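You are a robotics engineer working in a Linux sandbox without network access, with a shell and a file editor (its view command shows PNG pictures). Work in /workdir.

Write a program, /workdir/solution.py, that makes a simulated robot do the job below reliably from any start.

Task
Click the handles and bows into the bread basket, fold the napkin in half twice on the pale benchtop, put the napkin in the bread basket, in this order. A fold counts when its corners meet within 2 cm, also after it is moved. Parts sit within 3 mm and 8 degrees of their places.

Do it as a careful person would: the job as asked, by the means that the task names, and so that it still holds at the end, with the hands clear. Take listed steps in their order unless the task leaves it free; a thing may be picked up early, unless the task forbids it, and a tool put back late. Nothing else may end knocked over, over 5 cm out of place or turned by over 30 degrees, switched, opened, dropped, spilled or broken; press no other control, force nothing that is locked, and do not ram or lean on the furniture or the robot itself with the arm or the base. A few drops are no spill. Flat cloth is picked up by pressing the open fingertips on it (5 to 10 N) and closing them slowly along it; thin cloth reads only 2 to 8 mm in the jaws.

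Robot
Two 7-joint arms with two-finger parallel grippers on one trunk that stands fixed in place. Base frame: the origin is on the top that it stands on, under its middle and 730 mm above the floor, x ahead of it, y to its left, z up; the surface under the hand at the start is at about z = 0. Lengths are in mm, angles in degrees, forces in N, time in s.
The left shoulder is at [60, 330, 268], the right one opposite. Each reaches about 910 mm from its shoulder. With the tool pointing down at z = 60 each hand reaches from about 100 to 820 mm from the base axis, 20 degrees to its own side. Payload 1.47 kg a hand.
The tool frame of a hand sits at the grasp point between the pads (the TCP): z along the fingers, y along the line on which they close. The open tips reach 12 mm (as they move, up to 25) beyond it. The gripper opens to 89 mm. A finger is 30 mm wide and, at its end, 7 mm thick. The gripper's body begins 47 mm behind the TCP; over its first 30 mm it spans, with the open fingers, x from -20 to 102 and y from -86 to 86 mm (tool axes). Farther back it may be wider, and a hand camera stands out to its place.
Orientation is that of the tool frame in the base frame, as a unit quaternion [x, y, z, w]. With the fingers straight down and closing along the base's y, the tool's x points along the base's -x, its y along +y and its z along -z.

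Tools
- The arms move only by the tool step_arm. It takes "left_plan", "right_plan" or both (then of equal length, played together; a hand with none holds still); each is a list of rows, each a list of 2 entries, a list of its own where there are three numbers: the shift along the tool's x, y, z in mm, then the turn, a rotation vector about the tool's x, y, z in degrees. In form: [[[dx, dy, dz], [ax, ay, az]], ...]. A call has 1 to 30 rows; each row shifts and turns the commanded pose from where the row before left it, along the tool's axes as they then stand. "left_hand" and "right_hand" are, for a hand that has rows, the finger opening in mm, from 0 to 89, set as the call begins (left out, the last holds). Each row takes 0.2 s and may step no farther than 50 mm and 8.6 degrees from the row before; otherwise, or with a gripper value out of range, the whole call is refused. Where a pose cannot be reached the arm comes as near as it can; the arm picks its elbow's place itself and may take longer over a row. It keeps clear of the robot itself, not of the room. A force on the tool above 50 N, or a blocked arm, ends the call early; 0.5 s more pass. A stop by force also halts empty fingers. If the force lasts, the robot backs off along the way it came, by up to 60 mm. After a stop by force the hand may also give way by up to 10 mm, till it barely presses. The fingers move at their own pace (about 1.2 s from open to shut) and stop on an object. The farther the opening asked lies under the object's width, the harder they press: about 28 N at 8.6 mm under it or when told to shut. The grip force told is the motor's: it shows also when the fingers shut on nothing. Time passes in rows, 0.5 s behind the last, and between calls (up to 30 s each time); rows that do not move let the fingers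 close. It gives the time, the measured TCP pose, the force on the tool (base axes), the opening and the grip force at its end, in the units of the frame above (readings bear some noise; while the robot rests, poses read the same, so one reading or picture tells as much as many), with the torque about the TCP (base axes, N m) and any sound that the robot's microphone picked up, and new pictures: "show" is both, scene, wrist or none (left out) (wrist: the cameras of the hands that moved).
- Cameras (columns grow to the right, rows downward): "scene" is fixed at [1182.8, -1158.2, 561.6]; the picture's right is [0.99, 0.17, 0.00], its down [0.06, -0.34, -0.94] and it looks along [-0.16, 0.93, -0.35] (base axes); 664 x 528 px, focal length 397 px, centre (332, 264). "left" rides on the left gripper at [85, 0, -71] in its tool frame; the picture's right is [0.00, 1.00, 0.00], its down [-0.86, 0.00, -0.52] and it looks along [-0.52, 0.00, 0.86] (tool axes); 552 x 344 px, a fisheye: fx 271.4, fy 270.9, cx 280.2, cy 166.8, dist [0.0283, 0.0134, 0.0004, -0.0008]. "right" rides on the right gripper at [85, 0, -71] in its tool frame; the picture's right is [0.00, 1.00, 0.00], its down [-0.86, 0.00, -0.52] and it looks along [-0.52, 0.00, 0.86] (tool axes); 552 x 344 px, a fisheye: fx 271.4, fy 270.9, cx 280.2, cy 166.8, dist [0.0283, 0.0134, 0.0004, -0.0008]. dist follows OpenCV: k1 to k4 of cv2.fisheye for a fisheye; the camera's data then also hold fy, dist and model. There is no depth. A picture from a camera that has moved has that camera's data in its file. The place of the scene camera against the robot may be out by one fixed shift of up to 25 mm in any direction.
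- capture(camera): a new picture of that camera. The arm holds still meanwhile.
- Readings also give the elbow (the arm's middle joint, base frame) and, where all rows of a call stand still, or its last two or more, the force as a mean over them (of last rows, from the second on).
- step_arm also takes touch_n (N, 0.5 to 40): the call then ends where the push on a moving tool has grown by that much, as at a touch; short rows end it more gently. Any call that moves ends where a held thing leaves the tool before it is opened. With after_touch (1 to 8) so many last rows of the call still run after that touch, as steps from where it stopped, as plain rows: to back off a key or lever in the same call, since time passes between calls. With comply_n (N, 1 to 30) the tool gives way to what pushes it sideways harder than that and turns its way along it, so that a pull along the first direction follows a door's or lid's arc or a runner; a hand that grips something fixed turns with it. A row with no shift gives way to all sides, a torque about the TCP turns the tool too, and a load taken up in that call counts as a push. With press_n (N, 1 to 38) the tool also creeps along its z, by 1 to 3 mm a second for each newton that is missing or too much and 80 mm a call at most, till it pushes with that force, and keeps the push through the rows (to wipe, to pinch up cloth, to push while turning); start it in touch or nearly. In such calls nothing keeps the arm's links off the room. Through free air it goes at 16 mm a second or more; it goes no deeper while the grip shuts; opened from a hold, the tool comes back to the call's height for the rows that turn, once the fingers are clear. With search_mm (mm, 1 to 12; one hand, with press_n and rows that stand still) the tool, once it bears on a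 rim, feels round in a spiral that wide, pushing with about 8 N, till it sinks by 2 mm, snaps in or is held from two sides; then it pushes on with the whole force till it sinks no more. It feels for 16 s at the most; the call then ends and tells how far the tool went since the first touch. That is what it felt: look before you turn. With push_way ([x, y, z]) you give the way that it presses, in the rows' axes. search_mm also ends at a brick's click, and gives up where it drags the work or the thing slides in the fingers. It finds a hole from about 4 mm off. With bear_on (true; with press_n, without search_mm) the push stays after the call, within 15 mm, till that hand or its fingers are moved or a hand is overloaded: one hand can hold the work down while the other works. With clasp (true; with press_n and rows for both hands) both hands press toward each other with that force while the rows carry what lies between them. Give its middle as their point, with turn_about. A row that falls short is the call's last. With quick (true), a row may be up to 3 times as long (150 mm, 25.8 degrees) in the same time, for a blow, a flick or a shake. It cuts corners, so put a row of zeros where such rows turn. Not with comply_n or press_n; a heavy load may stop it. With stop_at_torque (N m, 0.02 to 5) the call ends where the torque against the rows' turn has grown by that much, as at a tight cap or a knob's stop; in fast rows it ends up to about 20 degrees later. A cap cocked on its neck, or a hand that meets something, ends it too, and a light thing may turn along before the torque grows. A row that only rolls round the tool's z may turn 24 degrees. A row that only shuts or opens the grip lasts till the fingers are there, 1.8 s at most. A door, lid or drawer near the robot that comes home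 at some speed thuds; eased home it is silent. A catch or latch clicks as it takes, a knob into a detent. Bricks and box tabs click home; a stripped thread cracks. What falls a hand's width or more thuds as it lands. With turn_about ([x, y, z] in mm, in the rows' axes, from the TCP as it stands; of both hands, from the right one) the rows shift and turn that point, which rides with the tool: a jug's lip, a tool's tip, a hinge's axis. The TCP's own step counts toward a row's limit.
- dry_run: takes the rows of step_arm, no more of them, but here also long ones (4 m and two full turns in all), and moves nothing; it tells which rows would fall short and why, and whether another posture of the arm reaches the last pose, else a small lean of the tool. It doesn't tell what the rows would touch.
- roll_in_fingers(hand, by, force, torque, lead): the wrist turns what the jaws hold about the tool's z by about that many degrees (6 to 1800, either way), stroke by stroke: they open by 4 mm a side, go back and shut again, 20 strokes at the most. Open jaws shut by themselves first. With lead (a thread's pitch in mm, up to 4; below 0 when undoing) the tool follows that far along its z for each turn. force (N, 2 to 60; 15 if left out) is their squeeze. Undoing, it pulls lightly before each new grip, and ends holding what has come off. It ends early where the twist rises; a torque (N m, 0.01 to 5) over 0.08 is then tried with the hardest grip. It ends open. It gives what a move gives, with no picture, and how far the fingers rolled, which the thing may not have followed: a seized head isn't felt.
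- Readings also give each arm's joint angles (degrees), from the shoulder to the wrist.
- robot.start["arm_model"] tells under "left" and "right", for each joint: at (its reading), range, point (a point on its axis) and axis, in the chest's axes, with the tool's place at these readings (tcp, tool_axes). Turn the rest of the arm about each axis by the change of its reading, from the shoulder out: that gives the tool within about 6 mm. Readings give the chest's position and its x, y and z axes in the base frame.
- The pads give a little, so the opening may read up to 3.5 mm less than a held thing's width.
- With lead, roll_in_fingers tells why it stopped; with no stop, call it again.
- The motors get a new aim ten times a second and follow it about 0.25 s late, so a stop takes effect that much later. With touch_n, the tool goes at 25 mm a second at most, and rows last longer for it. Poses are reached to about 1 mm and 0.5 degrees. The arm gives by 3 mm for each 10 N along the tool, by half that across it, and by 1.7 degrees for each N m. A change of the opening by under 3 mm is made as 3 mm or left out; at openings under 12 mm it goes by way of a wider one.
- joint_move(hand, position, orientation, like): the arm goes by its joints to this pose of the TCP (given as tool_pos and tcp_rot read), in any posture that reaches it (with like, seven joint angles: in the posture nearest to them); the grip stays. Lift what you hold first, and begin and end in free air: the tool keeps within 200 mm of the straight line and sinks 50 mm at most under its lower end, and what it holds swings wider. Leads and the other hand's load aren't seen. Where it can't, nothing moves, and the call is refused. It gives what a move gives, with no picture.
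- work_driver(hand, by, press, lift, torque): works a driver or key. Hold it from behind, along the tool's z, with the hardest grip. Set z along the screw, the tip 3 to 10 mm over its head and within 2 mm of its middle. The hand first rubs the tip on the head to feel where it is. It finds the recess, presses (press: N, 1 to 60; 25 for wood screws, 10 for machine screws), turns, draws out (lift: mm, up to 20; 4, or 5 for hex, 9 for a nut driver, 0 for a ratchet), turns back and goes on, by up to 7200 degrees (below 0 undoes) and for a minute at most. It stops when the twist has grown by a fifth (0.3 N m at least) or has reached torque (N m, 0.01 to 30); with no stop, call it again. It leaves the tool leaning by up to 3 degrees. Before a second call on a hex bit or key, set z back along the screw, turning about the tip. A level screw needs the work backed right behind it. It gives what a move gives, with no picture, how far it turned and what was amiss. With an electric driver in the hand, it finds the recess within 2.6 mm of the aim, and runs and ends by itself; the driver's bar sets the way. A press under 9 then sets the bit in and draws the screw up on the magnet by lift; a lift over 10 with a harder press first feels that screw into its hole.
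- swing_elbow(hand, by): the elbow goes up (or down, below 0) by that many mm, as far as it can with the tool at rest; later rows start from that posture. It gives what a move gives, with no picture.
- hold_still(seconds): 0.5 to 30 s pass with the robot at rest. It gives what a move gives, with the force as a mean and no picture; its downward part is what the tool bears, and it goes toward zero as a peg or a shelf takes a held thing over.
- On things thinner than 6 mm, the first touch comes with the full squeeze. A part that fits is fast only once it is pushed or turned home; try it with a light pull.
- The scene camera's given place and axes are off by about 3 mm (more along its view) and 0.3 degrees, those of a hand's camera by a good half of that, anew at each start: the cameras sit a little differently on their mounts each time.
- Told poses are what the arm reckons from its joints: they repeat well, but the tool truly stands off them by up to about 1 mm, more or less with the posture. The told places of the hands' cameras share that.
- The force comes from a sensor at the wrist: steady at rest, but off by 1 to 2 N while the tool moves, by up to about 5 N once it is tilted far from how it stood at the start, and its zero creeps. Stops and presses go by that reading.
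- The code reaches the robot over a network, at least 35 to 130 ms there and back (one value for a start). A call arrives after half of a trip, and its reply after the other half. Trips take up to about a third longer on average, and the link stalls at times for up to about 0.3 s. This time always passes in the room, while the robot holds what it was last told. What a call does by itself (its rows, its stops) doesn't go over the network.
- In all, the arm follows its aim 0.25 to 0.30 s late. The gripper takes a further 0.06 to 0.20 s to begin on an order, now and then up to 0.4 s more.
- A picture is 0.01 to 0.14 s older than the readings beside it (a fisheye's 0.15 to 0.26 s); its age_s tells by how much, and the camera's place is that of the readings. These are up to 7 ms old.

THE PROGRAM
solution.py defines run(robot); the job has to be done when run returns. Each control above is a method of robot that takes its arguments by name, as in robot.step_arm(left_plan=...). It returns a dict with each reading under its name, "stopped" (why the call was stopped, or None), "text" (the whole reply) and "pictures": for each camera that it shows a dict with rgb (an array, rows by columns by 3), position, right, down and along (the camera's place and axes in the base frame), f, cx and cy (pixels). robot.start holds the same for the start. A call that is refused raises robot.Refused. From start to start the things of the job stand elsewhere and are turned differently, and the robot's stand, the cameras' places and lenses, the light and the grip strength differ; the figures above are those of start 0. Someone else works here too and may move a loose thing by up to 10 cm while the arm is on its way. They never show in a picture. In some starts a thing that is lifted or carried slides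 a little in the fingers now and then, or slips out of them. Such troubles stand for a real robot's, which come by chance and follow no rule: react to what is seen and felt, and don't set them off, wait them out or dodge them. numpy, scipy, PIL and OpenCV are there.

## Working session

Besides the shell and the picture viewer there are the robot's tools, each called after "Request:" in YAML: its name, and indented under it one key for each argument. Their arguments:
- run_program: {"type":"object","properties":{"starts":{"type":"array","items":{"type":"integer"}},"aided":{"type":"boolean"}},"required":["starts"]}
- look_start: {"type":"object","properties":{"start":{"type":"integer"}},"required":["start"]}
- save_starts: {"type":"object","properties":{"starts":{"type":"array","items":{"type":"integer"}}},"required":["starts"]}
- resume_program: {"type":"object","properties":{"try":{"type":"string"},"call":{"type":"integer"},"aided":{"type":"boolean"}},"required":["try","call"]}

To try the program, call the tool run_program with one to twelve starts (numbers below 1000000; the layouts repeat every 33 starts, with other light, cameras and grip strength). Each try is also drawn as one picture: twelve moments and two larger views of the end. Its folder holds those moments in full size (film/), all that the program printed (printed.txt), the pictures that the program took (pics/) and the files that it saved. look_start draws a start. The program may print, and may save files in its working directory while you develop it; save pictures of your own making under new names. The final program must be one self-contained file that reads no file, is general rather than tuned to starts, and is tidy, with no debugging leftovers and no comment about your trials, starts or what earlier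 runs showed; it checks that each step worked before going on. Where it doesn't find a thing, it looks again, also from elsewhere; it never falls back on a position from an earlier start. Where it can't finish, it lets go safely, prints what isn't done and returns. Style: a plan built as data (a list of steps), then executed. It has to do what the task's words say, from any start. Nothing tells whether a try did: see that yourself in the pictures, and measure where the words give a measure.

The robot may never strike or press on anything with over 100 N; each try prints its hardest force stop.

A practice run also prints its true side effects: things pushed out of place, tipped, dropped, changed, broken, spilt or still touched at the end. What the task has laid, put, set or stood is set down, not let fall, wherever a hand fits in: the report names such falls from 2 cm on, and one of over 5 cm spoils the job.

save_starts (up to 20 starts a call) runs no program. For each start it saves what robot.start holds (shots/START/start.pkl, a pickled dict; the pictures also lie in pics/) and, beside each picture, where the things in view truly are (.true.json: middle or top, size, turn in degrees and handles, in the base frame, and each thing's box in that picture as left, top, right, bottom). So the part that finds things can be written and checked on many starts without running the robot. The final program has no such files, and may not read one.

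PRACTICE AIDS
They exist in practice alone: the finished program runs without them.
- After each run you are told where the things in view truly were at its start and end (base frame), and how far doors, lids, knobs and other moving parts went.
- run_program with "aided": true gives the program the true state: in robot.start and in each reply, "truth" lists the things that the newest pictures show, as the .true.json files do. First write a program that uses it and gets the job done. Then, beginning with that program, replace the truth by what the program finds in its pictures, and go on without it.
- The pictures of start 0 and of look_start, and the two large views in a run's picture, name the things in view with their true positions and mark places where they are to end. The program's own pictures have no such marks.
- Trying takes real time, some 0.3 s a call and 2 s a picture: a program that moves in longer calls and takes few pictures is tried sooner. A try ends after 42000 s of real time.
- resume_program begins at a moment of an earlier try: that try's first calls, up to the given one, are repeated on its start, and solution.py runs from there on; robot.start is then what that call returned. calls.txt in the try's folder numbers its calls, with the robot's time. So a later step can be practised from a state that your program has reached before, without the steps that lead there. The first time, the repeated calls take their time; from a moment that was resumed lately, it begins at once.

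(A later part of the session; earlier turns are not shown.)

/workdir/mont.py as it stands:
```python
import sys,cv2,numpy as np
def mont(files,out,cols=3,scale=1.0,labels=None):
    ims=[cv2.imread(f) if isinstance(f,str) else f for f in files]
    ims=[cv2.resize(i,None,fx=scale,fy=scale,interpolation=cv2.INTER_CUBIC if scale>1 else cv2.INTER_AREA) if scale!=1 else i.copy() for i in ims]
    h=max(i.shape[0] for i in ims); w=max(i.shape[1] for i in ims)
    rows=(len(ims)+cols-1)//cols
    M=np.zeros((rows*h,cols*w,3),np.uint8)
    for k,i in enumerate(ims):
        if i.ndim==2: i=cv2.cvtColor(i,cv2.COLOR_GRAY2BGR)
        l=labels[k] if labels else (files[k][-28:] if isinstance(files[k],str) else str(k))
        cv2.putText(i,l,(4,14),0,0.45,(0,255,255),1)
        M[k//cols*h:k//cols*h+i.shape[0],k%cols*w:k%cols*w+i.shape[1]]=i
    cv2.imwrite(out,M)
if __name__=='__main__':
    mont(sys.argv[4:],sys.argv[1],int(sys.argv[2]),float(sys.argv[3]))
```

```bash
cd /workdir && cat src/d_view.py src/e_napsee.py src/m_napkin.py
```

```text
# ---------------------------------------------------------------- pictures

CAMERA_AT = np.array([85.0, 0.0, -71.0])    # a hand's camera in its tool frame
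SIGHT = 20                                  # the middle of its free view leans this far from the fingers' way
# The edge of the hand in its own picture, in focal lengths: across when shut, across when wide open, down.
HAND_IN_VIEW = np.array([[0.085, 0.27, 0.06], [0.135, 0.33, 0.17], [0.23, 0.42, 0.3], [0.38, 0.56, 0.45],
                         [0.66, 0.9, 0.56], [0.7, 0.95, 0.8]])


class View:
    """A hand camera's picture with its place."""

    def __init__(self, picture, opening):
        self.rgb = picture["rgb"].astype(np.float32)
        self.eye = Pose(np.array(picture["position"], float),
                        np.transpose([picture["right"], picture["down"], picture["along"]]))
        self.focal = np.array([picture["f"], picture.get("fy", picture["f"])])
        self.centre = np.array([picture["cx"], picture["cy"]])
        self.dist = picture["dist"]
        shut, wide, down = HAND_IN_VIEW.T
        edge = np.c_[shut + (wide - shut) * opening / WIDE, down]
        hand = np.vstack([edge, edge[::-1] * [-1, 1]]) * self.focal + self.centre
        self.free = cv2.fillPoly(np.ones(self.rgb.shape[:2], np.float32), [hand.astype(np.int32)], 0)

    def spread(self, angle):
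        return 1 + sum(k * angle ** (2 * i + 2) for i, k in enumerate(self.dist))

    def pixels(self, points):
        own = self.eye.to_own(points)
        off = norm(own[..., :2]) + 1e-9
        angle = np.arctan2(off, own[..., 2])
        return self.centre + self.focal * own[..., :2] * (angle * self.spread(angle) / off)[..., None]

    def rays(self, pixels):
        flat = (np.asarray(pixels, float) - self.centre) / self.focal
        off = angle = norm(flat) + 1e-9
        for _ in range(6):
            angle = off / self.spread(angle)
        own = np.concatenate([flat * (np.sin(angle) / off)[..., None], np.cos(angle)[..., None]], -1)
        return own @ self.eye.R.T

    def on_level(self, pixels, z):
        rays = self.rays(pixels)
        return self.eye.p + rays * ((z - self.eye.p[2]) / np.minimum(rays[..., 2:], -1e-3))

    def sample(self, points, image=None):
        """The picture's values at a grid of points; zero outside it."""
        at = self.pixels(points).astype(np.float32)
        return cv2.remap(self.rgb if image is None else image, at[..., 0], at[..., 1], cv2.INTER_LINEAR)


class Plan:
    """A level grid of points, for redrawing views as seen from straight above."""

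    def __init__(self, frame, size, cell):
        self.frame, self.cell = frame, cell
        self.half = np.array(size) / 2
        x, y = np.meshgrid(*(np.arange(-h, h + cell / 2, cell) for h in self.half))
        self.points = frame.to_base(np.dstack([x, y, 0 * x]))

    def place(self, column_row):
        flat = np.asarray(column_row, float) * self.cell - self.half
        return self.frame.to_base(np.concatenate([flat, 0 * flat[..., :1]], -1))

    def index(self, points):
        return (self.frame.to_own(points)[..., :2] + self.half) / self.cell

    def disc(self, radius):
        size = 2 * round(radius / self.cell) + 1
        return cv2.getStructuringElement(cv2.MORPH_ELLIPSE, (size, size))

    def grow(self, mask, radius):
        change = cv2.dilate if radius > 0 else cv2.erode
        return change(mask.astype(np.uint8), self.disc(abs(radius))) > 0

    def draw(self, views):
        """Each point's colour from the view that is nearest to it, and where any view shows it."""
        rgb, best = np.zeros(self.points.shape, np.float32), np.full(self.points.shape[:2], np.inf)
        for view in views:
            far = np.where(view.sample(self.points, view.free) > 0.99, norm(self.points - view.eye.p), np.inf)
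            rgb[far < best] = view.sample(self.points)[far < best]
            best = np.minimum(best, far)
        return rgb, np.isfinite(best)


def log_ratio(rgb, over, under):
    return np.log((rgb[..., over] + 6) / (rgb[..., under] + 6))


def blur(image, sigma):
    return cv2.GaussianBlur(np.asarray(image, np.float32), (0, 0), sigma)


def largest(mask):
    labels, count = ndimage.label(mask)
    return labels == 1 + np.argmax(np.bincount(labels.ravel(), minlength=2)[1:]) if count else mask


# ---------------------------------------------------------------- seeing the napkin

NAPKIN = 306              # its side
CHECK = NAPKIN / 32       # the side of a square of its gingham


class Corner(NamedTuple):
    p: np.ndarray
    inward: float         # heading of the line that halves it
    parity: int           # neighbouring corners differ in it
    score: float


class Cloth:
    """The napkin's outline and corners, as some views show them."""

    def __init__(self, views, frame, size=(620, 620), cell=1.5):
        self.eye = views[0].eye.p
        self.plan = plan = Plan(frame.lifted_to(2), size, cell)
        rgb, self.seen = plan.draw(views)
        blue = blur(log_ratio(rgb, 2, 0), 0.7)
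        dots = np.where(plan.grow(self.seen, -4), blur(blue, 2.5 / cell) - blur(blue, 7 / cell), 0)
        lit = rgb.sum(-1) > 0.22 * np.median(rgb.sum(-1)[self.seen])
        dots = lit & (dots > 0.07) & (blue > np.median(blue[self.seen]) + 0.05) & (log_ratio(rgb, 2, 1) > -0.05)
        dots &= ~plan.grow(log_ratio(rgb, 0, 1) > np.median(log_ratio(rgb, 0, 1)[self.seen]) + 0.3, 7)
        core = largest(plan.grow(plan.grow(plan.grow(dots, 14), -26), 12))
        if core.sum() * cell ** 2 < 6000:
            raise Setback("the napkin is not in view")
        ring = plan.grow(core, 45) & ~plan.grow(core, 20) & self.seen & lit
        bench, dark = np.median(blue[ring]), np.percentile(blue[core], 88)
        self.tone = np.where(self.seen & lit & plan.grow(core, 25), (blue - bench) / (dark - bench), 0).clip(0, 1.1)
        pale = np.percentile(self.tone[plan.grow(core, -5)], 12)
        mask = largest(plan.grow(plan.grow((self.tone > max(0.55 * pale, 0.07)) | core, -3), 3))
        self.mask = ndimage.binary_fill_holes(plan.grow(plan.grow(mask, 8), -8))
        contour = max(cv2.findContours(self.mask.astype(np.uint8), cv2.RETR_EXTERNAL, cv2.CHAIN_APPROX_NONE)[0], key=len)
        self.outline = plan.place(contour[:, 0])
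        self.area = self.mask.sum() * cell ** 2
        self.middle = plan.points[self.mask].mean(0)
        self.whole = self.seen[plan.grow(self.mask, 8)].all() and not self.mask[[0, -1]].any() and not self.mask[:, [0, -1]].any()

    def covers(self, points):
        column, row = np.moveaxis(self.plan.index(points), -1, 0)
        return ndimage.map_coordinates(self.mask, [row, column], order=0)

    def pinch_near(self, point):
        """A pinch near a point of the rim, with both fingertips on the cloth and its ridge along the weave."""
        inner = self.plan.points[self.plan.grow(self.mask, -LIP + 3)]
        p = inner[apart(inner, point).argmin()]
        down, across = np.gradient(blur(self.tone, 1))
        near = apart(self.plan.points, p) < 22
        weave = np.degrees(np.angle(((across + 1j * down)[near] ** 4).sum())) / 4 + heading(self.plan.frame.R[:, 0])
        rim = heading(self.outline[apart(self.outline, p).argmin()] - p) + 90
        return Pinch(at_height(p, 0), rim + wrap(weave - rim, 90))

    def corners(self):
        """The places where the outline and the checks look like a corner of the napkin, best first."""
        plan, reach = self.plan, round(30 / self.plan.cell)
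        image = (np.sqrt(self.tone) * 0.5 + self.mask * 0.25 + self.tone * 0.25).astype(np.float32)
        x, y = np.meshgrid(*[np.arange(-reach, reach + 1) * plan.cell] * 2)
        best, kind = np.zeros(image.shape, np.float32), np.zeros(image.shape + (2,), int)
        padded = np.pad(image, reach)
        for angle, phases in itertools.product(range(0, 360, 8), itertools.product((0, 1), (0, 1))):
            sides = [x * way(angle + a)[0] + y * way(angle + a)[1] for a in (-45, 45)]
            a, b = ((side // CHECK + phase + 1) % 2 for side, phase in zip(sides, phases))
            model = blur((0.5 + 0.1 * (a + b) + 0.3 * a * b) * (sides[0] > 0) * (sides[1] > 0), 1.6 / plan.cell)
            weight = np.exp(-(np.hypot(sides[0] - 6, sides[1] - 6) / 21) ** 4).astype(np.float32)
            weight /= weight.sum()
            model = model - (model * weight).sum()
            if phases == (0, 0):
                mean = cv2.matchTemplate(padded, weight, cv2.TM_CCORR)
                spread = np.sqrt(np.maximum(cv2.matchTemplate(padded ** 2, weight, cv2.TM_CCORR) - mean ** 2, 0.01))
            match = cv2.matchTemplate(padded, model * weight, cv2.TM_CCORR) / spread / np.sqrt((model ** 2 * weight).sum())
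            kind[match > best] = angle, sum(phases) % 2
            best = np.maximum(best, match)
        best[~plan.grow(plan.grow(self.seen, -10) & self.mask, 8)] = 0
        peaks = np.argwhere((best == ndimage.maximum_filter(best, 2 * reach + 1)) & (best > 0.7))
        found = [Corner(plan.points[r, c], heading(plan.frame.R[:, 0]) + kind[r, c, 0], kind[r, c, 1], best[r, c]) for r, c in peaks]
        return sorted(found, key=lambda corner: -corner.score)


# ---------------------------------------------------------------- handling the napkin

NARROW_PINCH = 32         # takes the top layer
WIDE_PINCH = 55           # takes all layers
INSET = 16                # of a pinch at a corner: from the side hem ...
LIP = 25                  # ... and from the hem that its ridge runs along
HELD_SPAN = NAPKIN - 2 * INSET
HEM_AT = 35               # how far from the bench's edge the front hem is laid
OVER_THE_EDGE = [(70, 430), (-25, 390), (-25, 265), (90, 225)]     # depth and height of the hands


class Pinch(NamedTuple):
    p: np.ndarray
    ridge: float          # heading of the pleat that it makes; pleats form best along the weave
    width: float = NARROW_PINCH

    def pose(self, flip):
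        return Pose(at_height(self.p, tip_depth(self.width)), pointing(self.ridge + flip))


def corner_pinch(corner, toward):
    """The pinch at a corner, along that hem of it which leads toward a point."""
    side = np.sign(wrap(heading(toward - corner.p) - corner.inward))
    along, inward = corner.inward + 45 * side, corner.inward - 45 * side
    return Pinch(corner.p + INSET * way(along) + LIP * way(inward), along)


def leaning(arm, pose, axis, leans=(0, -15, 15, -30, 30, -45, 45)):
    """The pose tilted about an axis as far as eases the arm."""
    poses = {lean: Pose(pose.p, turn(lean * axis) @ pose.R) for lean in leans}
    return poses[min(poses, key=lambda lean: arm.strain(poses[lean]) + (lean / 28) ** 2)]


class NapkinWork:
    """Spreads the napkin, folds it twice and lays it in the basket."""

    def __init__(self, scene):
        self.scene, self.rig = scene, scene.rig
        self.left, self.right = self.rig.arms

    # ---- looking

    def look(self):
        """The napkin as it lies now, and its true corners."""
        for distance in (430, 470, 520):
            target = at_height(self.scene.napkin_at, 0)
            views, frame = self.rig.look(target, distance, (-110, 0, 110)), level(target, self.scene.yaw)
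            cloth = Cloth(views, frame)
            self.scene.napkin_at = cloth.middle
            if cloth.whole:
                break
        return cloth, agreeing([Cloth([view], frame) for view in views])

    # ---- pinching

    def take(self, grips):
        """Presses the open fingertips on the cloth and shuts them; grips holds a pose and a width by arm."""
        rig = self.rig
        for arm, (pose, width) in grips.items():
            rig.reach(arm, pose.shifted(50 * UP), opening=width)
            rig.glide(arm, pose.shifted(-4 * UP), stride=5, touch_n=4)
        for arm, (pose, width) in grips.items():
            for wider in (0, 12):
                if wider:
                    rig.reach(arm, pose.shifted(25 * UP), opening=width + wider)
                    rig.glide(arm, pose.shifted(-8 * UP), stride=5, touch_n=4)
                rig.wait(arm, 2, press_n=8)
                rig.wait(arm, 2, opening=0, press_n=8)
                rig.glide(arm, arm.pose.shifted(8 * UP))
                if arm.opening > 1:
                    break
        rig.glide_all({arm: [arm.pose.shifted(20 * UP)] for arm in grips}, stride=10)
        self.check_hold(grips)

    def check_hold(self, arms):
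        if min(arm.opening for arm in arms) < 1:
            raise Setback("the napkin is not in the fingers")

    def carry(self, paths, stride=22, **options):
        stopped = self.rig.glide_all(paths, stride=stride, **options)
        self.check_hold(paths)
        if stopped and "touch_n" not in options:
            raise Setback(f"the napkin could not be carried: {stopped}")

    def let_go(self, arms, opening=36):
        self.rig.play({arm: [STILL] * 2 for arm in arms}, opening=opening)
        self.rig.glide_all({arm: [arm.pose.shifted(70 * UP)] for arm in arms}, stride=20)

    def fits(self, poses, opening, margin=5):
        return all(room(pose, opening, self.scene.boxes) > margin for pose in poses)

    # ---- with both hands

    def abreast(self, facings, span, stops):
        """Poses of both hands side by side over the work area; stops are depths and heights."""
        area = self.scene.area
        return {arm: [leaning(arm, area.carrying(Pose(np.array([side * span / 2, depth, z]), pointing(facings[arm]))),
                              area.R[:, 0]) for depth, z in stops]
                for arm, side in ((self.left, 1), (self.right, -1))}

    def plan_pair(self, first, second, stops, either_way):
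        """The easiest way for both hands to pinch two places and bring them abreast, with its strain."""
        area, options = self.scene.area, [(np.inf, None)]
        span = apart(first.p, second.p)
        onward = {facing: self.abreast({self.left: facing, self.right: facing}, HELD_SPAN, stops) for facing in (0, 180)}
        for pinches in [(first, second), (second, first)][:1 + either_way]:
            twist = wrap(self.scene.yaw - heading(pinches[0].p - pinches[1].p))
            middle = (pinches[0].p + pinches[1].p) / 2
            for flips in itertools.product((0, 180), (0, 180)) if abs(twist) < 125 else ():
                paths, facings = {}, {}
                for arm, pinch, flip in zip(self.rig.arms, pinches, flips):
                    pose = pinch.pose(flip)
                    facings[arm] = 180 * (abs(wrap(pinch.ridge + flip + twist - self.scene.yaw)) > 90)
                    halfway = turn([0, 0, twist / 2])
                    centre = at_height((middle + area.to_base([0, 130, 0])) / 2, 200)
                    paths[arm] = [pose.lifted_to(LOW_TRAVEL_Z), pose, pose.lifted_to(90),
                                  Pose(centre + halfway @ (pinch.p - middle), halfway @ pose.R)]
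                if not self.fits([path[1] for path in paths.values()], NARROW_PINCH):
                    continue
                for arm, hang in self.abreast(facings, min(span, HELD_SPAN), [(130, 300)]).items():
                    paths[arm] += hang
                strain = self.rig.strain({arm: path + onward[facings[arm]][arm] for arm, path in paths.items()})
                options.append((strain + (twist / 100) ** 2, (paths, facings)))
        return min(options, key=lambda option: option[0])

    def approach(self, paths):
        """Brings both hands over their pinches; tells whether they got there."""
        try:
            self.rig.travel_all({arm: path[1:] for arm, path in paths.items()})
        except Setback:
            return False
        return self.rig.can_glide({arm: path[1:] for arm, path in paths.items()})

    def hang(self, paths):
        """Takes the napkin up with both hands, along poses from plan_pair."""
        self.take({arm: (path[1], NARROW_PINCH) for arm, path in paths.items()})
        self.carry({arm: path[2:] for arm, path in paths.items()}, stride=28)

    def shake_out(self, pairs):
        """Hangs the napkin taut between two pinches and draws it onto the bench over the front edge."""
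        stops = OVER_THE_EDGE + [(HEM_AT + 205, 130), (HEM_AT + 255, 80)]
        plans = [(*self.plan_pair(first, second, stops, either_way=True), worth) for worth, first, second in pairs]
        plans = sorted((plan for plan in plans if plan[0] < 16), key=lambda plan: plan[0] - plan[2] / 8)
        paths, facings = next((plan for _, plan, _ in plans if self.approach(plan[0])), (None, None))
        if paths is None:
            return False
        self.hang(paths)
        self.carry(self.abreast(facings, 300, [(130, 300)]), stride=5, touch_n=4)
        span = apart(self.left.pose.p, self.right.pose.p) - 6
        self.carry(self.abreast(facings, span, stops))
        self.let_go(self.rig.arms, 45)
        self.scene.napkin_at = self.scene.area.to_base([0, HEM_AT + 140, 0])
        return True

    # ---- with one hand

    def plan_single(self, pinches, route):
        """The easiest arm and poses for one of some pinches; route gives the choices of onward poses."""
        options = []
        for rank, pinch in enumerate(pinches):
            for arm, flip in itertools.product(self.rig.arms, (0, 180)):
                pose = pinch.pose(flip)
                if self.fits([pose], pinch.width) and np.isfinite(arm.strain(pose)):
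                    for onward in route(arm, pose):
                        if self.fits(between(pose, *onward), 30):
                            strain = arm.strain(pose.lifted_to(LOW_TRAVEL_Z), pose, *onward)
                            options.append((strain + 3 * rank, arm, pinch, pose, onward))
        strain, *choice = min(options, key=lambda option: option[0], default=[np.inf])
        if np.isinf(strain):
            raise Setback("no hand can take the napkin where it lies")
        return choice

    def draw_near(self, pinches):
        """Drags the napkin by one pinch to where both hands reach it."""
        area = self.scene.area

        def route(arm, pose):
            own = area.to_own(pose.p)
            side = 1 if own[0] <= area.to_own(self.scene.napkin_at)[0] + 60 else -1
            stops = [pose.p + 15 * UP, area.to_base([np.clip(own[0], -110, 110), 45, 45]), area.to_base([side * 125, 60, 40])]
            twist = wrap(heading(stops[2] - stops[1]) - heading(pose.p - self.scene.napkin_at)) / 2
            for spin in (twist, 0):
                yield [Pose(p, turn([0, 0, spin * i / 2]) @ pose.R) for i, p in enumerate(stops)]

        arm, pinch, pose, onward = self.plan_single(pinches, route)
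        self.rig.travel(arm, pose, *onward)
        self.take({arm: (pose, pinch.width)})
        self.carry({arm: onward})
        self.let_go([arm])
        self.scene.napkin_at = area.to_base([0, 130, 0])

    # ---- steps

    def spread(self):
        """One round of opening the napkin out; tells whether its front hem lies ready for the first fold."""
        cloth, corners = self.look()
        self.hem = front_hem(cloth, corners, self.scene.area)
        if self.hem is not None:
            return True
        pairs = pinch_pairs(cloth, corners)
        if not self.shake_out([pair for pair in pairs[:3] if pair[0] >= 0.7 * pairs[0][0]]):
            front = self.scene.area.to_base([0, -300, 0])
            rim = [cloth.pinch_near(p) for p in cloth.outline[::len(cloth.outline) // 8]]
            pinches = [corner_pinch(corner, cloth.middle) for corner in corners]
            self.draw_near(sorted(pinches + rim, key=lambda pinch: apart(pinch.p, front) - 60 * any(pinch is p for p in pinches)))
        return False


def agreeing(cloths):
    """The corners that two or more views show at the same place, low on the bench; best first."""
    sightings = [(corner, cloth.eye) for cloth in cloths for corner in cloth.corners()]
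    found = []
    for first, _ in sorted(sightings, key=lambda sighting: -sighting[0].score):
        same = [(corner, eye) for corner, eye in sightings if corner.parity == first.parity
                and abs(wrap(corner.inward - first.inward)) < 20 and apart(corner.p, first.p) < 18]
        if len(same) > 1 and all(apart(first.p, corner.p) > 25 for corner in found):
            corners, eyes = zip(*same)
            p, miss = meeting(np.array(eyes), [corner.p for corner in corners])
            inward = first.inward + np.mean([wrap(corner.inward - first.inward) for corner in corners])
            score = np.mean([corner.score for corner in corners]) - 0.004 * max(0, p[2] - 5)
            if miss < 4 and score > 0.9:
                found.append(Corner(at_height(p, 0), inward, first.parity, score))
    return found


def meeting(eyes, points):
    """The point nearest to the lines from some eyes through some points, and how far it misses them."""
    across = [np.eye(3) - np.outer(ray, ray) for ray in unit(np.array(points) - eyes)]
    p = np.linalg.solve(sum(across), sum(A @ eye for A, eye in zip(across, eyes)))
    return p, max(norm(A @ (p - eye)) for A, eye in zip(across, eyes))


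def front_hem(cloth, corners, area):
    """The left and right corner of a hem that lies straight and faces the front, if there is one."""
    for left, right in itertools.permutations(corners, 2):
        along = heading(left.p - right.p)
        hem = np.linspace(left.p, right.p, 20)
        if (left.parity != right.parity and abs(apart(left.p, right.p) - NAPKIN + 4) < 16
                and abs(wrap(along - heading(area.R[:, 0]))) < 50
                and max(abs(wrap(left.inward - along - 135)), abs(wrap(right.inward - along - 45))) < 20
                and apart(hem[:, None], cloth.outline).min(1).max() < 25):
            return left, right
    return None


def pinch_pairs(cloth, corners):
    """Worth and pinches of the pairs to hang the napkin from, best first: the longer a hem they span, the better."""
    pairs = []
    for a, b in itertools.combinations(corners, 2):
        if a.parity != b.parity and apart(a.p, b.p) > 110:
            pairs.append((NAPKIN * min(a.score, b.score) ** 4, corner_pinch(a, b.p), corner_pinch(b, a.p)))
    for corner, side in itertools.product(corners, (-1, 1)):
        along, inward = way(corner.inward + 45 * side), way(corner.inward - 45 * side)
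        steps = np.arange(10, NAPKIN, 4)
        run = steps[np.argmin(np.r_[cloth.covers(corner.p + steps[:-1, None] * along + 22 * inward), False])]
        end = cloth.pinch_near(corner.p + (run - INSET) * along)
        if apart(end.p, corner.p) > 130:
            pairs.append((0.8 * run * corner.score ** 4, corner_pinch(corner, end.p), end))
    far = apart(cloth.outline[::4, None], cloth.outline[::4])
    ends = [cloth.pinch_near(cloth.outline[4 * i]) for i in np.unravel_index(far.argmax(), far.shape)]
    pairs.append((0, *ends))
    return sorted(pairs, key=lambda pair: -pair[0])
```

```bash
cd /workdir && cat mk.sh dev/dbg.py dev/ts.py dev/g1.py dev/off.py; cat /tmp/a.py; cat lp.sh
```

```text
#!/bin/bash
cd /workdir; cat src/[a-y]_*.py "$@" > solution.py; python3 -m py_compile solution.py
# ---- dev helpers
import pickle, time
np.set_printoptions(precision=1,suppress=True,linewidth=170)
def extra(l):
    return [x[:200] for x in l['text'].split('\n') if not x.startswith(('left_','right_','t:','chest')) and 'joints allow' not in x and 'stops so far' not in x]
def say(arm,tag=''):
    l=arm.rig.reply
    print(tag,arm.name[0],'t',l['t'],'p',arm.pose.p,'F',arm.force,'o',arm.opening,'g',arm.read('gripper_force'),extra(l) or '')
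def true_bench(truth):
    t=[t for t in truth if t['name']=='pale benchtop'][0]
    f=level(t['top'],t['yaw']); return level(f.to_base([0,-400,0]),t['yaw'])
def find(truth,name): return [t for t in truth if t['name']==name]
def true_basket(truth):
    t=[t for t in truth if t['name']=='bread basket' and 'centre' in t][0]
    return level(at_height(t['centre'],0),t['yaw'])
def nap(rig,cam='scene',tag='',quiet=False):
    for c in [cam,'scene','right','left']:
        T=rig.robot.capture(camera=c)['truth']; t=find(T,'napkin')
        if t: break
    t=t[0]; c=np.array(t['own_corners'])
    if not quiet: print('  NAP',tag,rig.bench.to_own(c).round().astype(int).tolist(),'open',t['lies_open'],'top',t['top_z'],'sides',norm(c-np.roll(c,-1,0)).round().astype(int).tolist())
    return c
def lookdown(rig,target,h=430,arms=None,alone=True):
    best=None
    for arm in arms or rig.arms:
        for y in range(0,360,30):
            R=pointing(y,-31); c=np.array([target[0],target[1],h])+way(y)*h*0.25
            P=Pose(c-R@[85,0,-71],R); s=arm.strain(P)
            if best is None or s<best[0]: best=(s,arm,P)
    rig.travel(best[1],best[2],alone=alone); return best[1]
MODEL={'left': {'at': [27.25, 6.54, 11.41, 88.71, -1.3, 84.89, -141.3], 'range': [[-175.0, 175.0], [-116.0, 118.0], [-175.0, 175.0], [-3.0, 181.0], [-175.0, 175.0], [-95.0, 178.0], [-175.0, 175.0]], 'point': [[60.0, 330.0, 0.0], [60.0, 330.0, 0.0], [89.7, 314.7, 291.1], [130.4, 282.1, 285.3], [403.1, 65.8, 331.9], [403.1, 65.8, 331.9], [462.4, 18.3, 234.9]], 'axis': [[0.0, 0.0, -1.0], [0.4579, 0.889, 0.0], [-0.1012, 0.0521, -0.9935], [0.6235, 0.7815, -0.0225], [-0.7773, 0.6227, 0.0892], [0.6252, 0.7804, 0.0], [0.0001, -0.0001, 1.0]], 'slides': [False, False, False, False, False, False, False], 'tcp': [462.4, 18.3, 85.1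], 'tool_axes': [[-1.0, 0.0, 0.0001], [0.0, 1.0, 0.0001], [-0.0001, 0.0001, -1.0]]}, 'right': {'at': [-62.59, -25.86, 42.03, 118.72, 17.11, 81.45, 153.72], 'range': [[-175.0, 175.0], [-116.0, 118.0], [-175.0, 175.0], [-3.0, 181.0], [-175.0, 175.0], [-95.0, 178.0], [-175.0, 175.0]], 'point': [[60.0, -330.0, 0.0], [60.0, -330.0, 0.0], [1.2, -216.5, 263.7], [48.5, -231.5, 280.7], [372.5, -365.2, 303.2], [372.5, -365.2, 303.2], [440.7, -398.8, 206.2]], 'axis': [[0.0, 0.0, 1.0], [0.8878, 0.4603, 0.0], [-0.2008, 0.3873, 0.8998], [0.3821, 0.8767, -0.2921], [0.8876, -0.4362, -0.1482], [0.4409, 0.8975, -0.0011], [0.0, -0.0012, -1.0]], 'slides': [False, False, False, False, False, False, False], 'tcp': [440.7, -399.0, 56.4], 'tool_axes': [[-1.0, -0.0021, 0.0], [-0.0021, 1.0, -0.0012], [0.0, -0.0012, -1.0]]}}
def resumed(robot,bench=None):
    robot.start.setdefault('arm_model',MODEL)
    if 'left_tool_pos' not in robot.start:
        r=robot.hold_still(seconds=0.5); r.pop('pictures',None); robot.start.update(r)
    rig=Rig(robot)
    T=sum([robot.capture(camera=c)['truth'] for c in ('scene','left','right')],[]) if bench is None else None
    rig.bench=true_bench(T) if bench is None else level(level(bench[:2]+[0],bench[2]).to_base([0,-400,0]),bench[2])
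    return rig
LOG=[]
def hook(rig):
    cap=rig.robot.capture
    def see(arm):
        r=cap(camera=arm.name); rig.truth=r.get('truth'); rig.pic=r['pictures'][arm.name]; return View(rig.pic)
    rig.see=see
def keep(rig,tag,**kw):
    LOG.append(dict(tag=tag,pic=rig.pic,truth=rig.truth,t=rig.reply['t'],bench=tuple(rig.bench),**kw)); pickle.dump(LOG,open('log.pkl','wb'))
def tc(rig,tag=None):
    t=find(rig.truth,'napkin')[0]; c=np.array(t['own_corners'])
    if tag: print('  NAP',tag,rig.bench.to_own(c).round().astype(int).tolist(),t['lies_open'],'top',t['top_z'],'sides',norm(c-np.roll(c,-1,0)).round().astype(int).tolist())
    return c
_call=Rig.call
def _loud(self,control,**a):
    r=_call(self,control,**a)
    if r['stopped'] and not (a.get('touch_n') and 'as was asked' in str(r['stopped'])): print('   !!',control,r['t'],r['stopped'][:150])
    return r
Rig.call=_loud
def guarded(fn):
    def run(robot):
        try: fn(robot)
        except Exception as e:
            import traceback; print('EXC',repr(e)[:200],[(f.name,f.lineno) for f in traceback.extract_tb(e.__traceback__)[1:]])
    return run
class TrueScene:
    def __init__(self,rig,T,handles=False):
        self.rig=rig; self.basket=true_basket(T); b=find(T,'handle board'); self.board=level(at_height(b[0]['centre'],0),b[0]['yaw']) if b else rig.bench.carrying(level([-320,160,0],0))
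        self.napkin_at=np.array(find(T,'napkin')[0]['centre'],float) if find(T,'napkin') else rig.bench.to_base([0,330,0]); self.yaw=heading(rig.bench.R[:,0]); self.area=rig.bench
        k=self.basket
        self.boxes=[Box(self.board.lifted_to(11),(130,60,11))]+[Box(k.carrying(level(turn([0,0,a])@[117.5,0,23],a)),(7.5,125,23)) for a in(0,90,180,270)]
        self.boxes+=[Box(k.carrying(level([x,0,73],0)),(7,47,28)) for x in(-117.5,117.5)]+[Box(k.carrying(level([0,117.5,54],0)),(95,11,9))]
def fullstart(robot):
    rig=Rig(robot); T=robot.start['truth']; rig.bench=true_bench(T); import sys; sys.stdout=open('log.txt','w',buffering=1)
    cap=robot.capture
    def see(arm):
        r=cap(camera=arm.name); rig.truth=r.get('truth'); rig.pic=r['pictures'][arm.name]; keep(rig,'v',o=arm.opening); return View(rig.pic,arm.opening)
    rig.see=see
    return rig,TrueScene(rig,T)
def which(rig,p):
    c=tc(rig); d=apart(c,p); return f'c{d.argmin()}:{d.min():.0f}'
@guarded
def run(robot):
    rig,scene=fullstart(robot); N=NapkinWork(scene)
    look=N.look
    def loud(*a):
        cloth,cs=look(*a); tc(rig,f't{rig.reply["t"]:.0f}'); print('   seen',[(which(rig,c.p),round(float(c.score),2)) for c in cs]); return cloth,cs
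    N.look=loud
    take=N.take
    def ltake(g):
        print('   take',[(a.name[0],which(rig,p.p),rig.bench.to_own(p.p)[:2].round().tolist()) for a,(p,w) in g.items()],end=' ')
        try: take(g)
        finally: print([a.opening for a in g])
    N.take=ltake
    pp=N.plan_pair
    def lpp(a,b,*k,**kw):
        r=pp(a,b,*k,**kw); print('   pair',which(rig,a.p),which(rig,b.p),round(float(r[0]),1)); return r
    N.plan_pair=lpp
    ap=N.approach
    def lap(p):
        r=ap(p)
        if not r: print('   approach failed')
        return r
    N.approach=lap
    for i in range(4):
        try:
            if N.spread(): print('READY'); return
        except Setback as e:
            print('   setback',e)
            held=[a for a in rig.arms if a.opening<20]
            if held:
                rig.glide_all({a:[a.pose.lifted_to(70)] for a in held}); N.let_go(held)
    N.look()
import pickle,glob,sys,os
exec(''.join(open(f'/workdir/src/{f}').read() for f in sorted(os.listdir('/workdir/src')) if f[0]<'y' and f.endswith('.py')))
sys.path.insert(0,'/workdir'); from mont import mont
np.set_printoptions(precision=1,suppress=True,linewidth=170)
def pairs_of(run):
    L=[l for l in pickle.load(open(run+'/log.pkl','rb')) if l['tag']=='v']
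    return list(zip(L[::3],L[1::3],L[2::3]))
def truec(l):
    t=[x for x in l['truth'] if x['name']=='napkin']
    return np.array(t[0]['own_corners']) if t else None
def ortho(ls,size=(440,440),cell=1.35,at=(0,190)):
    B=Pose(*ls[0]['bench']); P=Plan(B.carrying(level([*at,2],180)),size,cell)
    im=P.draw([View(l['pic'],l.get('o',89)) for l in ls])[0].astype(np.uint8)[::-1,::-1][::-1,:,::-1][:,:].copy()
    im=P.draw([View(l['pic'],l.get('o',89)) for l in ls])[0].astype(np.uint8)[...,::-1].copy()
    c=truec(ls[-1])
    if c is not None:
        for i,k in enumerate(P.index(c).astype(int)): cv2.circle(im,tuple(k),5,[(0,0,255),(0,200,0),(255,0,255),(0,255,255)][i],1)
    return im[:,::-1].copy()
exec(open('/workdir/dev/off.py').read())
ims=[];labs=[]
for r in sys.argv[1:]:
    r,*k=r.split(':'); P=pairs_of('/workdir/runs/'+r)
    P=[p for p,n in zip(P,P[1:]+[None]) if n is None or n[0]['t']-p[-1]['t']>10]
    for i,p in enumerate(P):
        if not k or str(i) in k[0]: ims.append(ortho(p)); labs.append(f'{r[4:]} t{p[-1]["t"]:.0f}')
mont(ims,'/tmp/m.png',4,1,labs)
#!/bin/bash
# lp.sh N cols scale [run] : montage of last N wrist pictures of the last run
d=${4:-$(ls -dt /workdir/runs/* | head -1)}; cd $d/pics; python3 /workdir/mont.py /tmp/m.png $2 $3 $(ls *left.png *right.png 2>/dev/null| sort | tail -$1)
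```

```bash
cd /workdir && cat dev/cl.py; for f in f3 f4 f5; do echo "--- $f"; cat dev/$f.py; done; ls runs | tail -30
```

```text
def pinch(rig,arm,P,w=28,f=7,top=60):
    rig.reach(arm,P.shifted(UP*(top+8)),opening=w)
    rig.glide(arm,P.shifted(-4*UP),stride=5,touch_n=4)
    z=arm.pose.p[2]
    rig.wait(arm,2,opening=0,press_n=f)
    o=arm.opening
    rig.glide(arm,arm.pose.lifted_to(45),stride=10)
    print('  pinch',arm.name[0],'t',rig.reply['t'],'z',round(z,1),'o',o,'->',arm.opening,'g',arm.read('gripper_force'),extra(rig.reply) or '')
def release(rig,arms,w=45):
    rig.play({a:[STILL]*2 for a in arms},opening=w)
    rig.glide_all({a:[a.pose.shifted(70*UP)] for a in arms},stride=20)
def two_views(rig,m,tag):
    v1=rig.look(at_height(m,0),470); keep(rig,tag)
    arm=[a for a in rig.arms if not a.parked][0]
    y=heading(-arm.pose.R[:,0])
    v2=rig.look(at_height(m,0),420,yaws=[y+70,y-70,y+100,y-100]); keep(rig,tag)
    return [v1,v2]
def pinch2(rig,P,w=24,f=7,top=25):
    arms=list(P)
    rig.glide_all({a:[P[a].shifted(UP*top)] for a in arms},opening=w)
    for a in arms:
        rig.glide(a,P[a].shifted(-4*UP),stride=5,touch_n=4)
    z=[round(a.pose.p[2],1) for a in arms]
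    rig.play({a:[STILL]*2 for a in arms},opening=0,press_n=f)
    o=[a.opening for a in arms]
    rig.glide_all({a:[a.pose.lifted_to(45)] for a in arms},stride=10)
    print('  pinch2 t',rig.reply['t'],'z',z,'o',o,'->',[a.opening for a in arms],'F',[a.force for a in arms],extra(rig.reply) or '')
def snap(rig,tag,cams=('left','right')):
    T=[]
    for c in cams: T+=find(rig.robot.capture(camera=c)['truth'],'napkin')
    if not T: T=find(rig.robot.capture(camera='scene')['truth'],'napkin')
    t=T[0]; c=np.array(t['own_corners'])
    print('  NAP',tag,rig.reply['t'],rig.bench.to_own(c).round().astype(int).tolist(),t['lies_open'],'top',t['top_z'],{k:v for k,v in t.items() if 'fold' in k} or '')
    return c
def front_pinch(rig,c,inside=28):
    o=rig.bench.to_own(c); i=min(range(4),key=lambda i:o[i,1]+o[(i+1)%4,1]); j=(i+1)%4
    if o[i,0]<o[j,0]: i,j=j,i
    e=unit(at_height(c[i]-c[j],0)); n=np.cross(UP,e); L,R=rig.arms
    return {a:Pose(at_height(k+inside*b,25),pointing(heading(b))) for a,k,b in((L,c[i],unit(n-e)),(R,c[j],unit(n+e)))}
def front_pinch(rig,c,a1=16,a2=25):
    o=rig.bench.to_own(c); i=min(range(4),key=lambda i:o[i,1]+o[(i+1)%4,1]); j=(i+1)%4
    if o[i,0]<o[j,0]: i,j=j,i
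    e=unit(at_height(c[i]-c[j],0)); n=np.cross(UP,e); L,R=rig.arms
    return {a:Pose(at_height(k+a1*b+a2*n,25),pointing(heading(b))) for a,k,b in((L,c[i],-e),(R,c[j],e))}
def wpinch(rig,arm,P,w=55,f=8):
    rig.reach(arm,P.lifted_to(tip_depth(w)+28),opening=w)
    rig.glide(arm,P.lifted_to(tip_depth(w)-4),stride=5,touch_n=4); z=arm.pose.p[2]
    rig.wait(arm,3,press_n=f); rig.wait(arm,2,opening=0,press_n=f); o=arm.opening
    rig.glide(arm,arm.pose.lifted_to(50),stride=10); print('  wpinch z',round(z,1),o,'->',arm.opening)
--- f3
@guarded
def run(robot):
    rig=resumed(robot,[276,-247,135]); L,R=rig.arms; B=rig.bench; by=heading(B.R[:,0])
    W=lambda u,v,z:B.to_base([u,v,z]); s={L:1,R:-1}; half=139; v0=34
    def at(v,z,lean=0): return {a:Pose(W(11+s[a]*half,v,z),turn(lean*B.R[:,0])@pointing(by+90+90*s[a])) for a in(L,R)}
    rig.glide_all({a:[at(v0+55,55)[a],at(v0+40,33)[a]] for a in(L,R)},stride=15); snap(rig,'down')
    rig.play({a:[STILL]*4 for a in (L,R)},press_n=3); say(L); say(R)
    rig.play({a:[STILL]*2 for a in (L,R)},opening=36,press_n=3); snap(rig,'opened'); say(L); say(R)
    rig.glide_all({a:[a.pose.shifted(-17*B.R[:,1])] for a in (L,R)},stride=5,press_n=3); snap(rig,'wiped'); say(L); say(R)
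    rig.glide_all({a:[a.pose.lifted_to(170)] for a in (L,R)},stride=15); c=snap(rig,'up')
--- f4
def wpinch(rig,arm,P,w=55,f=8):
    rig.reach(arm,P.lifted_to(tip_depth(w)+28),opening=w)
    rig.glide(arm,P.lifted_to(tip_depth(w)-4),stride=5,touch_n=4); z=arm.pose.p[2]
    rig.wait(arm,3,press_n=f); rig.wait(arm,2,opening=0,press_n=f); o=arm.opening
    rig.glide(arm,arm.pose.lifted_to(50),stride=10); print('  wpinch z',round(z,1),o,'->',arm.opening)
@guarded
def run(robot):
    rig=resumed(robot,[276,-247,135]); L,R=rig.arms; B=rig.bench; by=heading(B.R[:,0]); rig.park(L)
    W=lambda u,v,z=0:B.to_base([u,v,z]); e=B.R[:,0]
    P=Pose(W(14,80,25),pointing(by+90)); rig.travel(R,P); wpinch(rig,R,P); snap(rig,'pinched',['right'])
    at=lambda u,z:Pose(W(u,130,z),P.R)
    rig.glide(R,P.lifted_to(170),at(70,170),stride=15); rig.call('hold_still',seconds=1); snap(rig,'hang',['right','scene'])
    rig.glide(R,at(60,150),at(20,135),at(-90,45),at(-115,34),stride=15); snap(rig,'laid',['right'])
    rig.wait(R,2,opening=34); rig.glide(R,R.pose.lifted_to(170),stride=15); c=snap(rig,'up',['right'])
    rig.look(W(-60,130),270,[R])
--- f5

@guarded
def run(robot):
    rig=resumed(robot,[276,-247,135]); L,R=rig.arms; B=rig.bench; by=heading(B.R[:,0]); L.parked=True
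    W=lambda u,v,z=0:B.to_base([u,v,z]); e=B.R[:,0]
    for back,w in ((32,55),(14,55),(25,70)):
        c=B.to_own(snap(rig,'before',['right'])); nose=c[:,0].mean()-150; v=c[:,1].mean()+68
        P=Pose(W(nose+back,v,25),pointing(by+90)); rig.travel(R,P); print(back,w); wpinch(rig,R,P,w); snap(rig,'pinched',['right'])
        at=lambda u,z:Pose(W(u,v,z),P.R)
        rig.glide(R,at(nose+back+80,160),at(110,170),stride=15); rig.call('hold_still',seconds=1); snap(rig,'hang',['right'])
        rig.glide(R,at(100,145),at(60,130),at(-45,45),at(-70,34),stride=15); snap(rig,'laid',['right'])
        rig.wait(R,2,opening=34); rig.glide(R,R.pose.lifted_to(170),stride=15)
    snap(rig,'up',['right'])
019_start26
019_start3
019_start6
019_start9
020_start0
020_start14
020_start20
020_start4
021_start2
022_start2
023_start2
024_start2
025_start2
026_start2
027_start2
028_start2
029_start2
030_start2
031_start2
032_start2
033_start13
033_start14
033_start17
033_start2
033_start20
033_start4
034_start13
034_start14
034_start17
034_start2
```

```bash
cd /workdir && cat dev/f2.py; echo ---; cat dev/f1.py; for r in 027 028 029; do echo == $r; cat runs/${r}_start2/printed.txt | cut -c1-200; ls runs/${r}_start2/pics | tr '\n' ' '; done
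```

```text
def trial(rig,arm,p,yaw,w,f=7,steps=(0,),pre=0):
    P=Pose(at_height(p,tip_depth(w)),pointing(yaw))
    if not np.isfinite(arm.strain(P)) or arm.strain(P)>arm.strain(Pose(P.p,pointing(yaw+180))): P=Pose(P.p,pointing(yaw+180))
    if apart(arm.pose.p,p)>200 or norm(turn_of(arm.pose.R.T@P.R))>100: rig.travel(arm,P)
    rig.reach(arm,P.shifted(UP*25),opening=w)
    rig.glide(arm,P.shifted(-4*UP),stride=5,touch_n=4)
    z=arm.pose.p[2]; t=rig.reply['t']
    if pre: rig.wait(arm,pre,press_n=f)
    for o in steps: rig.wait(arm,2,opening=o,press_n=f)
    o=arm.opening; dt=rig.reply['t']-t; z2=arm.pose.p[2]; F=arm.force
    rig.glide(arm,arm.pose.lifted_to(45),stride=10); o2=arm.opening; rig.see(arm)
    rig.glide(arm,arm.pose.lifted_to(z),stride=10); rig.wait(arm,2,press_n=4); rig.wait(arm,2,opening=w+2,press_n=4); rig.glide(arm,arm.pose.lifted_to(55))
    return f'z{z:.1f} {z2:.1f} F{F} dt{dt:.1f} {o}->{o2}'
@guarded
def run(robot):
    rig=resumed(robot,[276,-247,135]); L,R=rig.arms; B=rig.bench; by=heading(B.R[:,0]); arm=R
    W=lambda u,v,z=0:B.to_base([u,v,z]); rig.park(L)
    for u,v,d,w,f,pre in [(-95,120,90,50,7,3),(80,120,90,60,7,3),(-10,120,90,44,10,3),(-95,50,90,60,10,3),(80,50,90,50,10,3),(-10,50,90,70,7,3),(-60,85,0,50,7,3),(50,85,0,60,7,3)]:
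        print(u,v,d,w,f,trial(rig,arm,W(u,v),by+d,w,f,pre=pre))
    c=snap(rig,'end',['right'])
---
def run(robot):
    rig=resumed(robot,[276,-247,135]); L,R=rig.arms; B=rig.bench; by=heading(B.R[:,0])
    c=snap(rig,'start')
    P=front_pinch(rig,c)
    W=lambda u,v,z:B.to_base([u,v,z]); s={L:1,R:-1}; half=136
    def at(v,z,lean=0): return {a:Pose(W(s[a]*half,v,z),turn(lean*B.R[:,0])@pointing(by+90+90*s[a])) for a in(L,R)}
    rig.travel_all({a:[P[a]] for a in (L,R)}); pinch(rig,R,P[R],w=32,top=20)
    rig.glide(R,R.pose.lifted_to(32).shifted(-35*B.R[:,0]-25*B.R[:,1]),stride=10)
    c=snap(rig,'dragged'); P=front_pinch(rig,c); pinch(rig,L,P[L],w=32,top=20)
    snap(rig,'pinched'); print(apart(L.pose.p,R.pose.p))
    rig.glide_all({a:[at(100,100)[a],at(70,335,-8)[a],at(10,335,-8)[a]] for a in(L,R)},stride=25); say(L);say(R)
    rig.call('hold_still',seconds=1.5); snap(rig,'hang',('left','right','scene'))
    rig.glide_all({a:[at(40,300)[a],at(190,165)[a]] for a in(L,R)},stride=20); snap(rig,'half',('left','right','scene'))
    rig.glide_all({a:[at(120,95)[a]] for a in(L,R)},stride=20); c=snap(rig,'back',('left','right','scene'))
== 027
  NAP half 101.4 [[162, 39, 10], [156, 259, 72], [-156, 264, 74], [-136, 32, 3]] 0.76 top 96.0 
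  NAP back 103.8 [[162, 37, 8], [156, 136, 65], [-155, 138, 64], [-136, 32, 3]] 0.53 top 88.0 
  NAP down 106.3 [[163, 37, 7], [157, 59, 16], [-153, 61, 15], [-136, 32, 3]] 0.47 top 40.0 
  NAP opened 108.4 [[163, 35, 2], [158, 49, 8], [-153, 49, 2], [-136, 30, 3]] 0.48 top 28.0 
  NAP up 111.1 [[163, 35, 2], [158, 49, 8], [-153, 49, 2], [-136, 30, 3]] 0.48 top 28.0 
064_scene.json 064_scene.png 066_left.json 066_left.png 068_right.json 068_right.png 070_left.json 070_left.png 071_right.json 071_right.png 073_left.json 073_left.png 074_right.json 074_right.png 077_left.json 077_left.png 078_right.json 078_right.png 080_left.json 080_left.png 081_right.json 081_right.png == 028
   !! step_arm 116.5 stopped in row 7 (right hand): the force on the tool changed by as much as was asked; the commanded pose now lies on the row's line, as far along as the tool got ["stopped in row 
-115 125 90 36 7 z27.3 27.0 F[ 1.  -0.3  7.1] dt5.8 1.9->1.9
   !! step_arm 130.9 stopped in row 7 (right hand): the force on the tool changed by as much as was asked; the commanded pose now lies on the row's line, as far along as the tool got ["stopped in row 
-50 125 90 36 12 z26.8 26.6 F[-1.5  1.2 12.4] dt3.7 1.9->1.9
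   !! step_arm 143.3 stopped in row 7 (right hand): the force on the tool changed by as much as was asked; the commanded pose now lies on the row's line, as far along as the tool got ["stopped in row 
15 125 90 50 7 z25.1 27.1 F[0.2 1.1 6.5] dt4.1 9.6->9.6
Traceback (most recent call last):
  File "solution.py", line 656, in run
    print(u,v,d,w,f,trial(rig,arm,W(u,v),by+d,w,f,pre=pre))
                    ~~~~~^^^^^^^^^^^^^^^^^^^^^^^^^^^^^^^^^
  File "solution.py", line 643, in trial
    rig.reach(arm,P.shifted(UP*25),opening=w)
    ~~~~~~~~~^^^^^^^^^^^^^^^^^^^^^^^^^^^^^^^^
  File "solution.py", line 309, in reach
    raise Setback(f"the {arm.name} hand did not get to its place: {stopped or 'out of reach'}")
<run_path>.Setback: the right hand did not get to its place: out of reach
082_right.json 082_right.png 089_right.json 089_right.png 100_right.json 100_right.png 110_right.json 110_right.png == 029
  NAP down 106.3 [[163, 25, 14], [168, 63, 1], [-140, 65, 1], [-133, 31, 7]] 0.49 top 25.0 
 l t 108.0 p [400.3  89.8  28.3] F [ 0.1  0.1 -0.1] o 1.9 g 7.9 
 r t 108.0 p [ 596.5 -107.2   28.9] F [-0.2  0.   0.3] o 1.9 g 27.8 
  NAP opened 109.6 [[163, 22, 9], [166, 46, 3], [-139, 48, 1], [-134, 29, 3]] 0.5 top 22.0 
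 l t 109.6 p [400.3  89.6  27.1] F [ 0.1  0.3 -0.2] o 35.9 g 0.0 
 r t 109.6 p [ 596.6 -107.3   28. ] F [-0.2  0.1 -0. ] o 35.9 g 0.1 
  NAP wiped 111.5 [[163, 4, 4], [165, 29, 2], [-139, 31, 1], [-134, 13, 3]] 0.5 top 23.0 
 l t 111.5 p [412.2 101.2  26. ] F [-0.4 -0.3  3.1] o 36.3 g 0.7 
 r t 111.5 p [608.3 -94.6  27.2] F [-0.7 -0.6  3.3] o 35.9 g 0.2 
  NAP up 114.6 [[163, 4, 6], [165, 30, 4], [-136, 30, 1], [-134, 13, 3]] 0.5 top 22.0 
072_right.json 072_right.png 074_left.json 074_left.png 075_right.json 075_right.png 079_left.json 079_left.png 080_right.json 080_right.png 082_left.json 082_left.png 083_right.json 083_right.png 086_left.json 086_left.png 087_right.json 087_right.png 
```

```bash
cd /workdir && python3 mont.py /tmp/m.png 2 1 runs/027_start2/pics/070_left.png runs/027_start2/pics/071_right.png runs/027_start2/pics/073_left.png runs/027_start2/pics/074_right.png; cat runs/027_start2/calls.txt | tail -22 | cut -c1-200; cat runs/027_start2/pics/073_left.json | head -c 900
```

```text
40 88.7 s capture
41 88.8 s capture
42 93.9 s step_arm
43 96.0 s hold_still
44 96.1 s capture
45 96.2 s capture
46 96.3 s capture
47 101.4 s step_arm
48 101.5 s capture
49 101.6 s capture
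50 103.8 s step_arm
51 103.9 s capture
52 104.0 s capture
53 106.3 s step_arm
54 106.4 s capture
55 106.5 s capture
56 108.4 s step_arm
57 108.5 s capture
58 108.6 s capture
59 111.1 s step_arm
60 111.2 s capture
61 111.3 s capture
{"position": [353.7, 145.7, 122.2], "right": [0.707, 0.7073, 0.0024], "down": [0.6054, -0.6069, 0.5148], "along": [0.3655, -0.3626, -0.8573], "f": 271.4, "cx": 280.2, "cy": 166.8, "fy": 270.9, "dist": [0.0283, 0.0134, 0.0004, -0.0008], "model": "fisheye", "age_s": 0.185}
```

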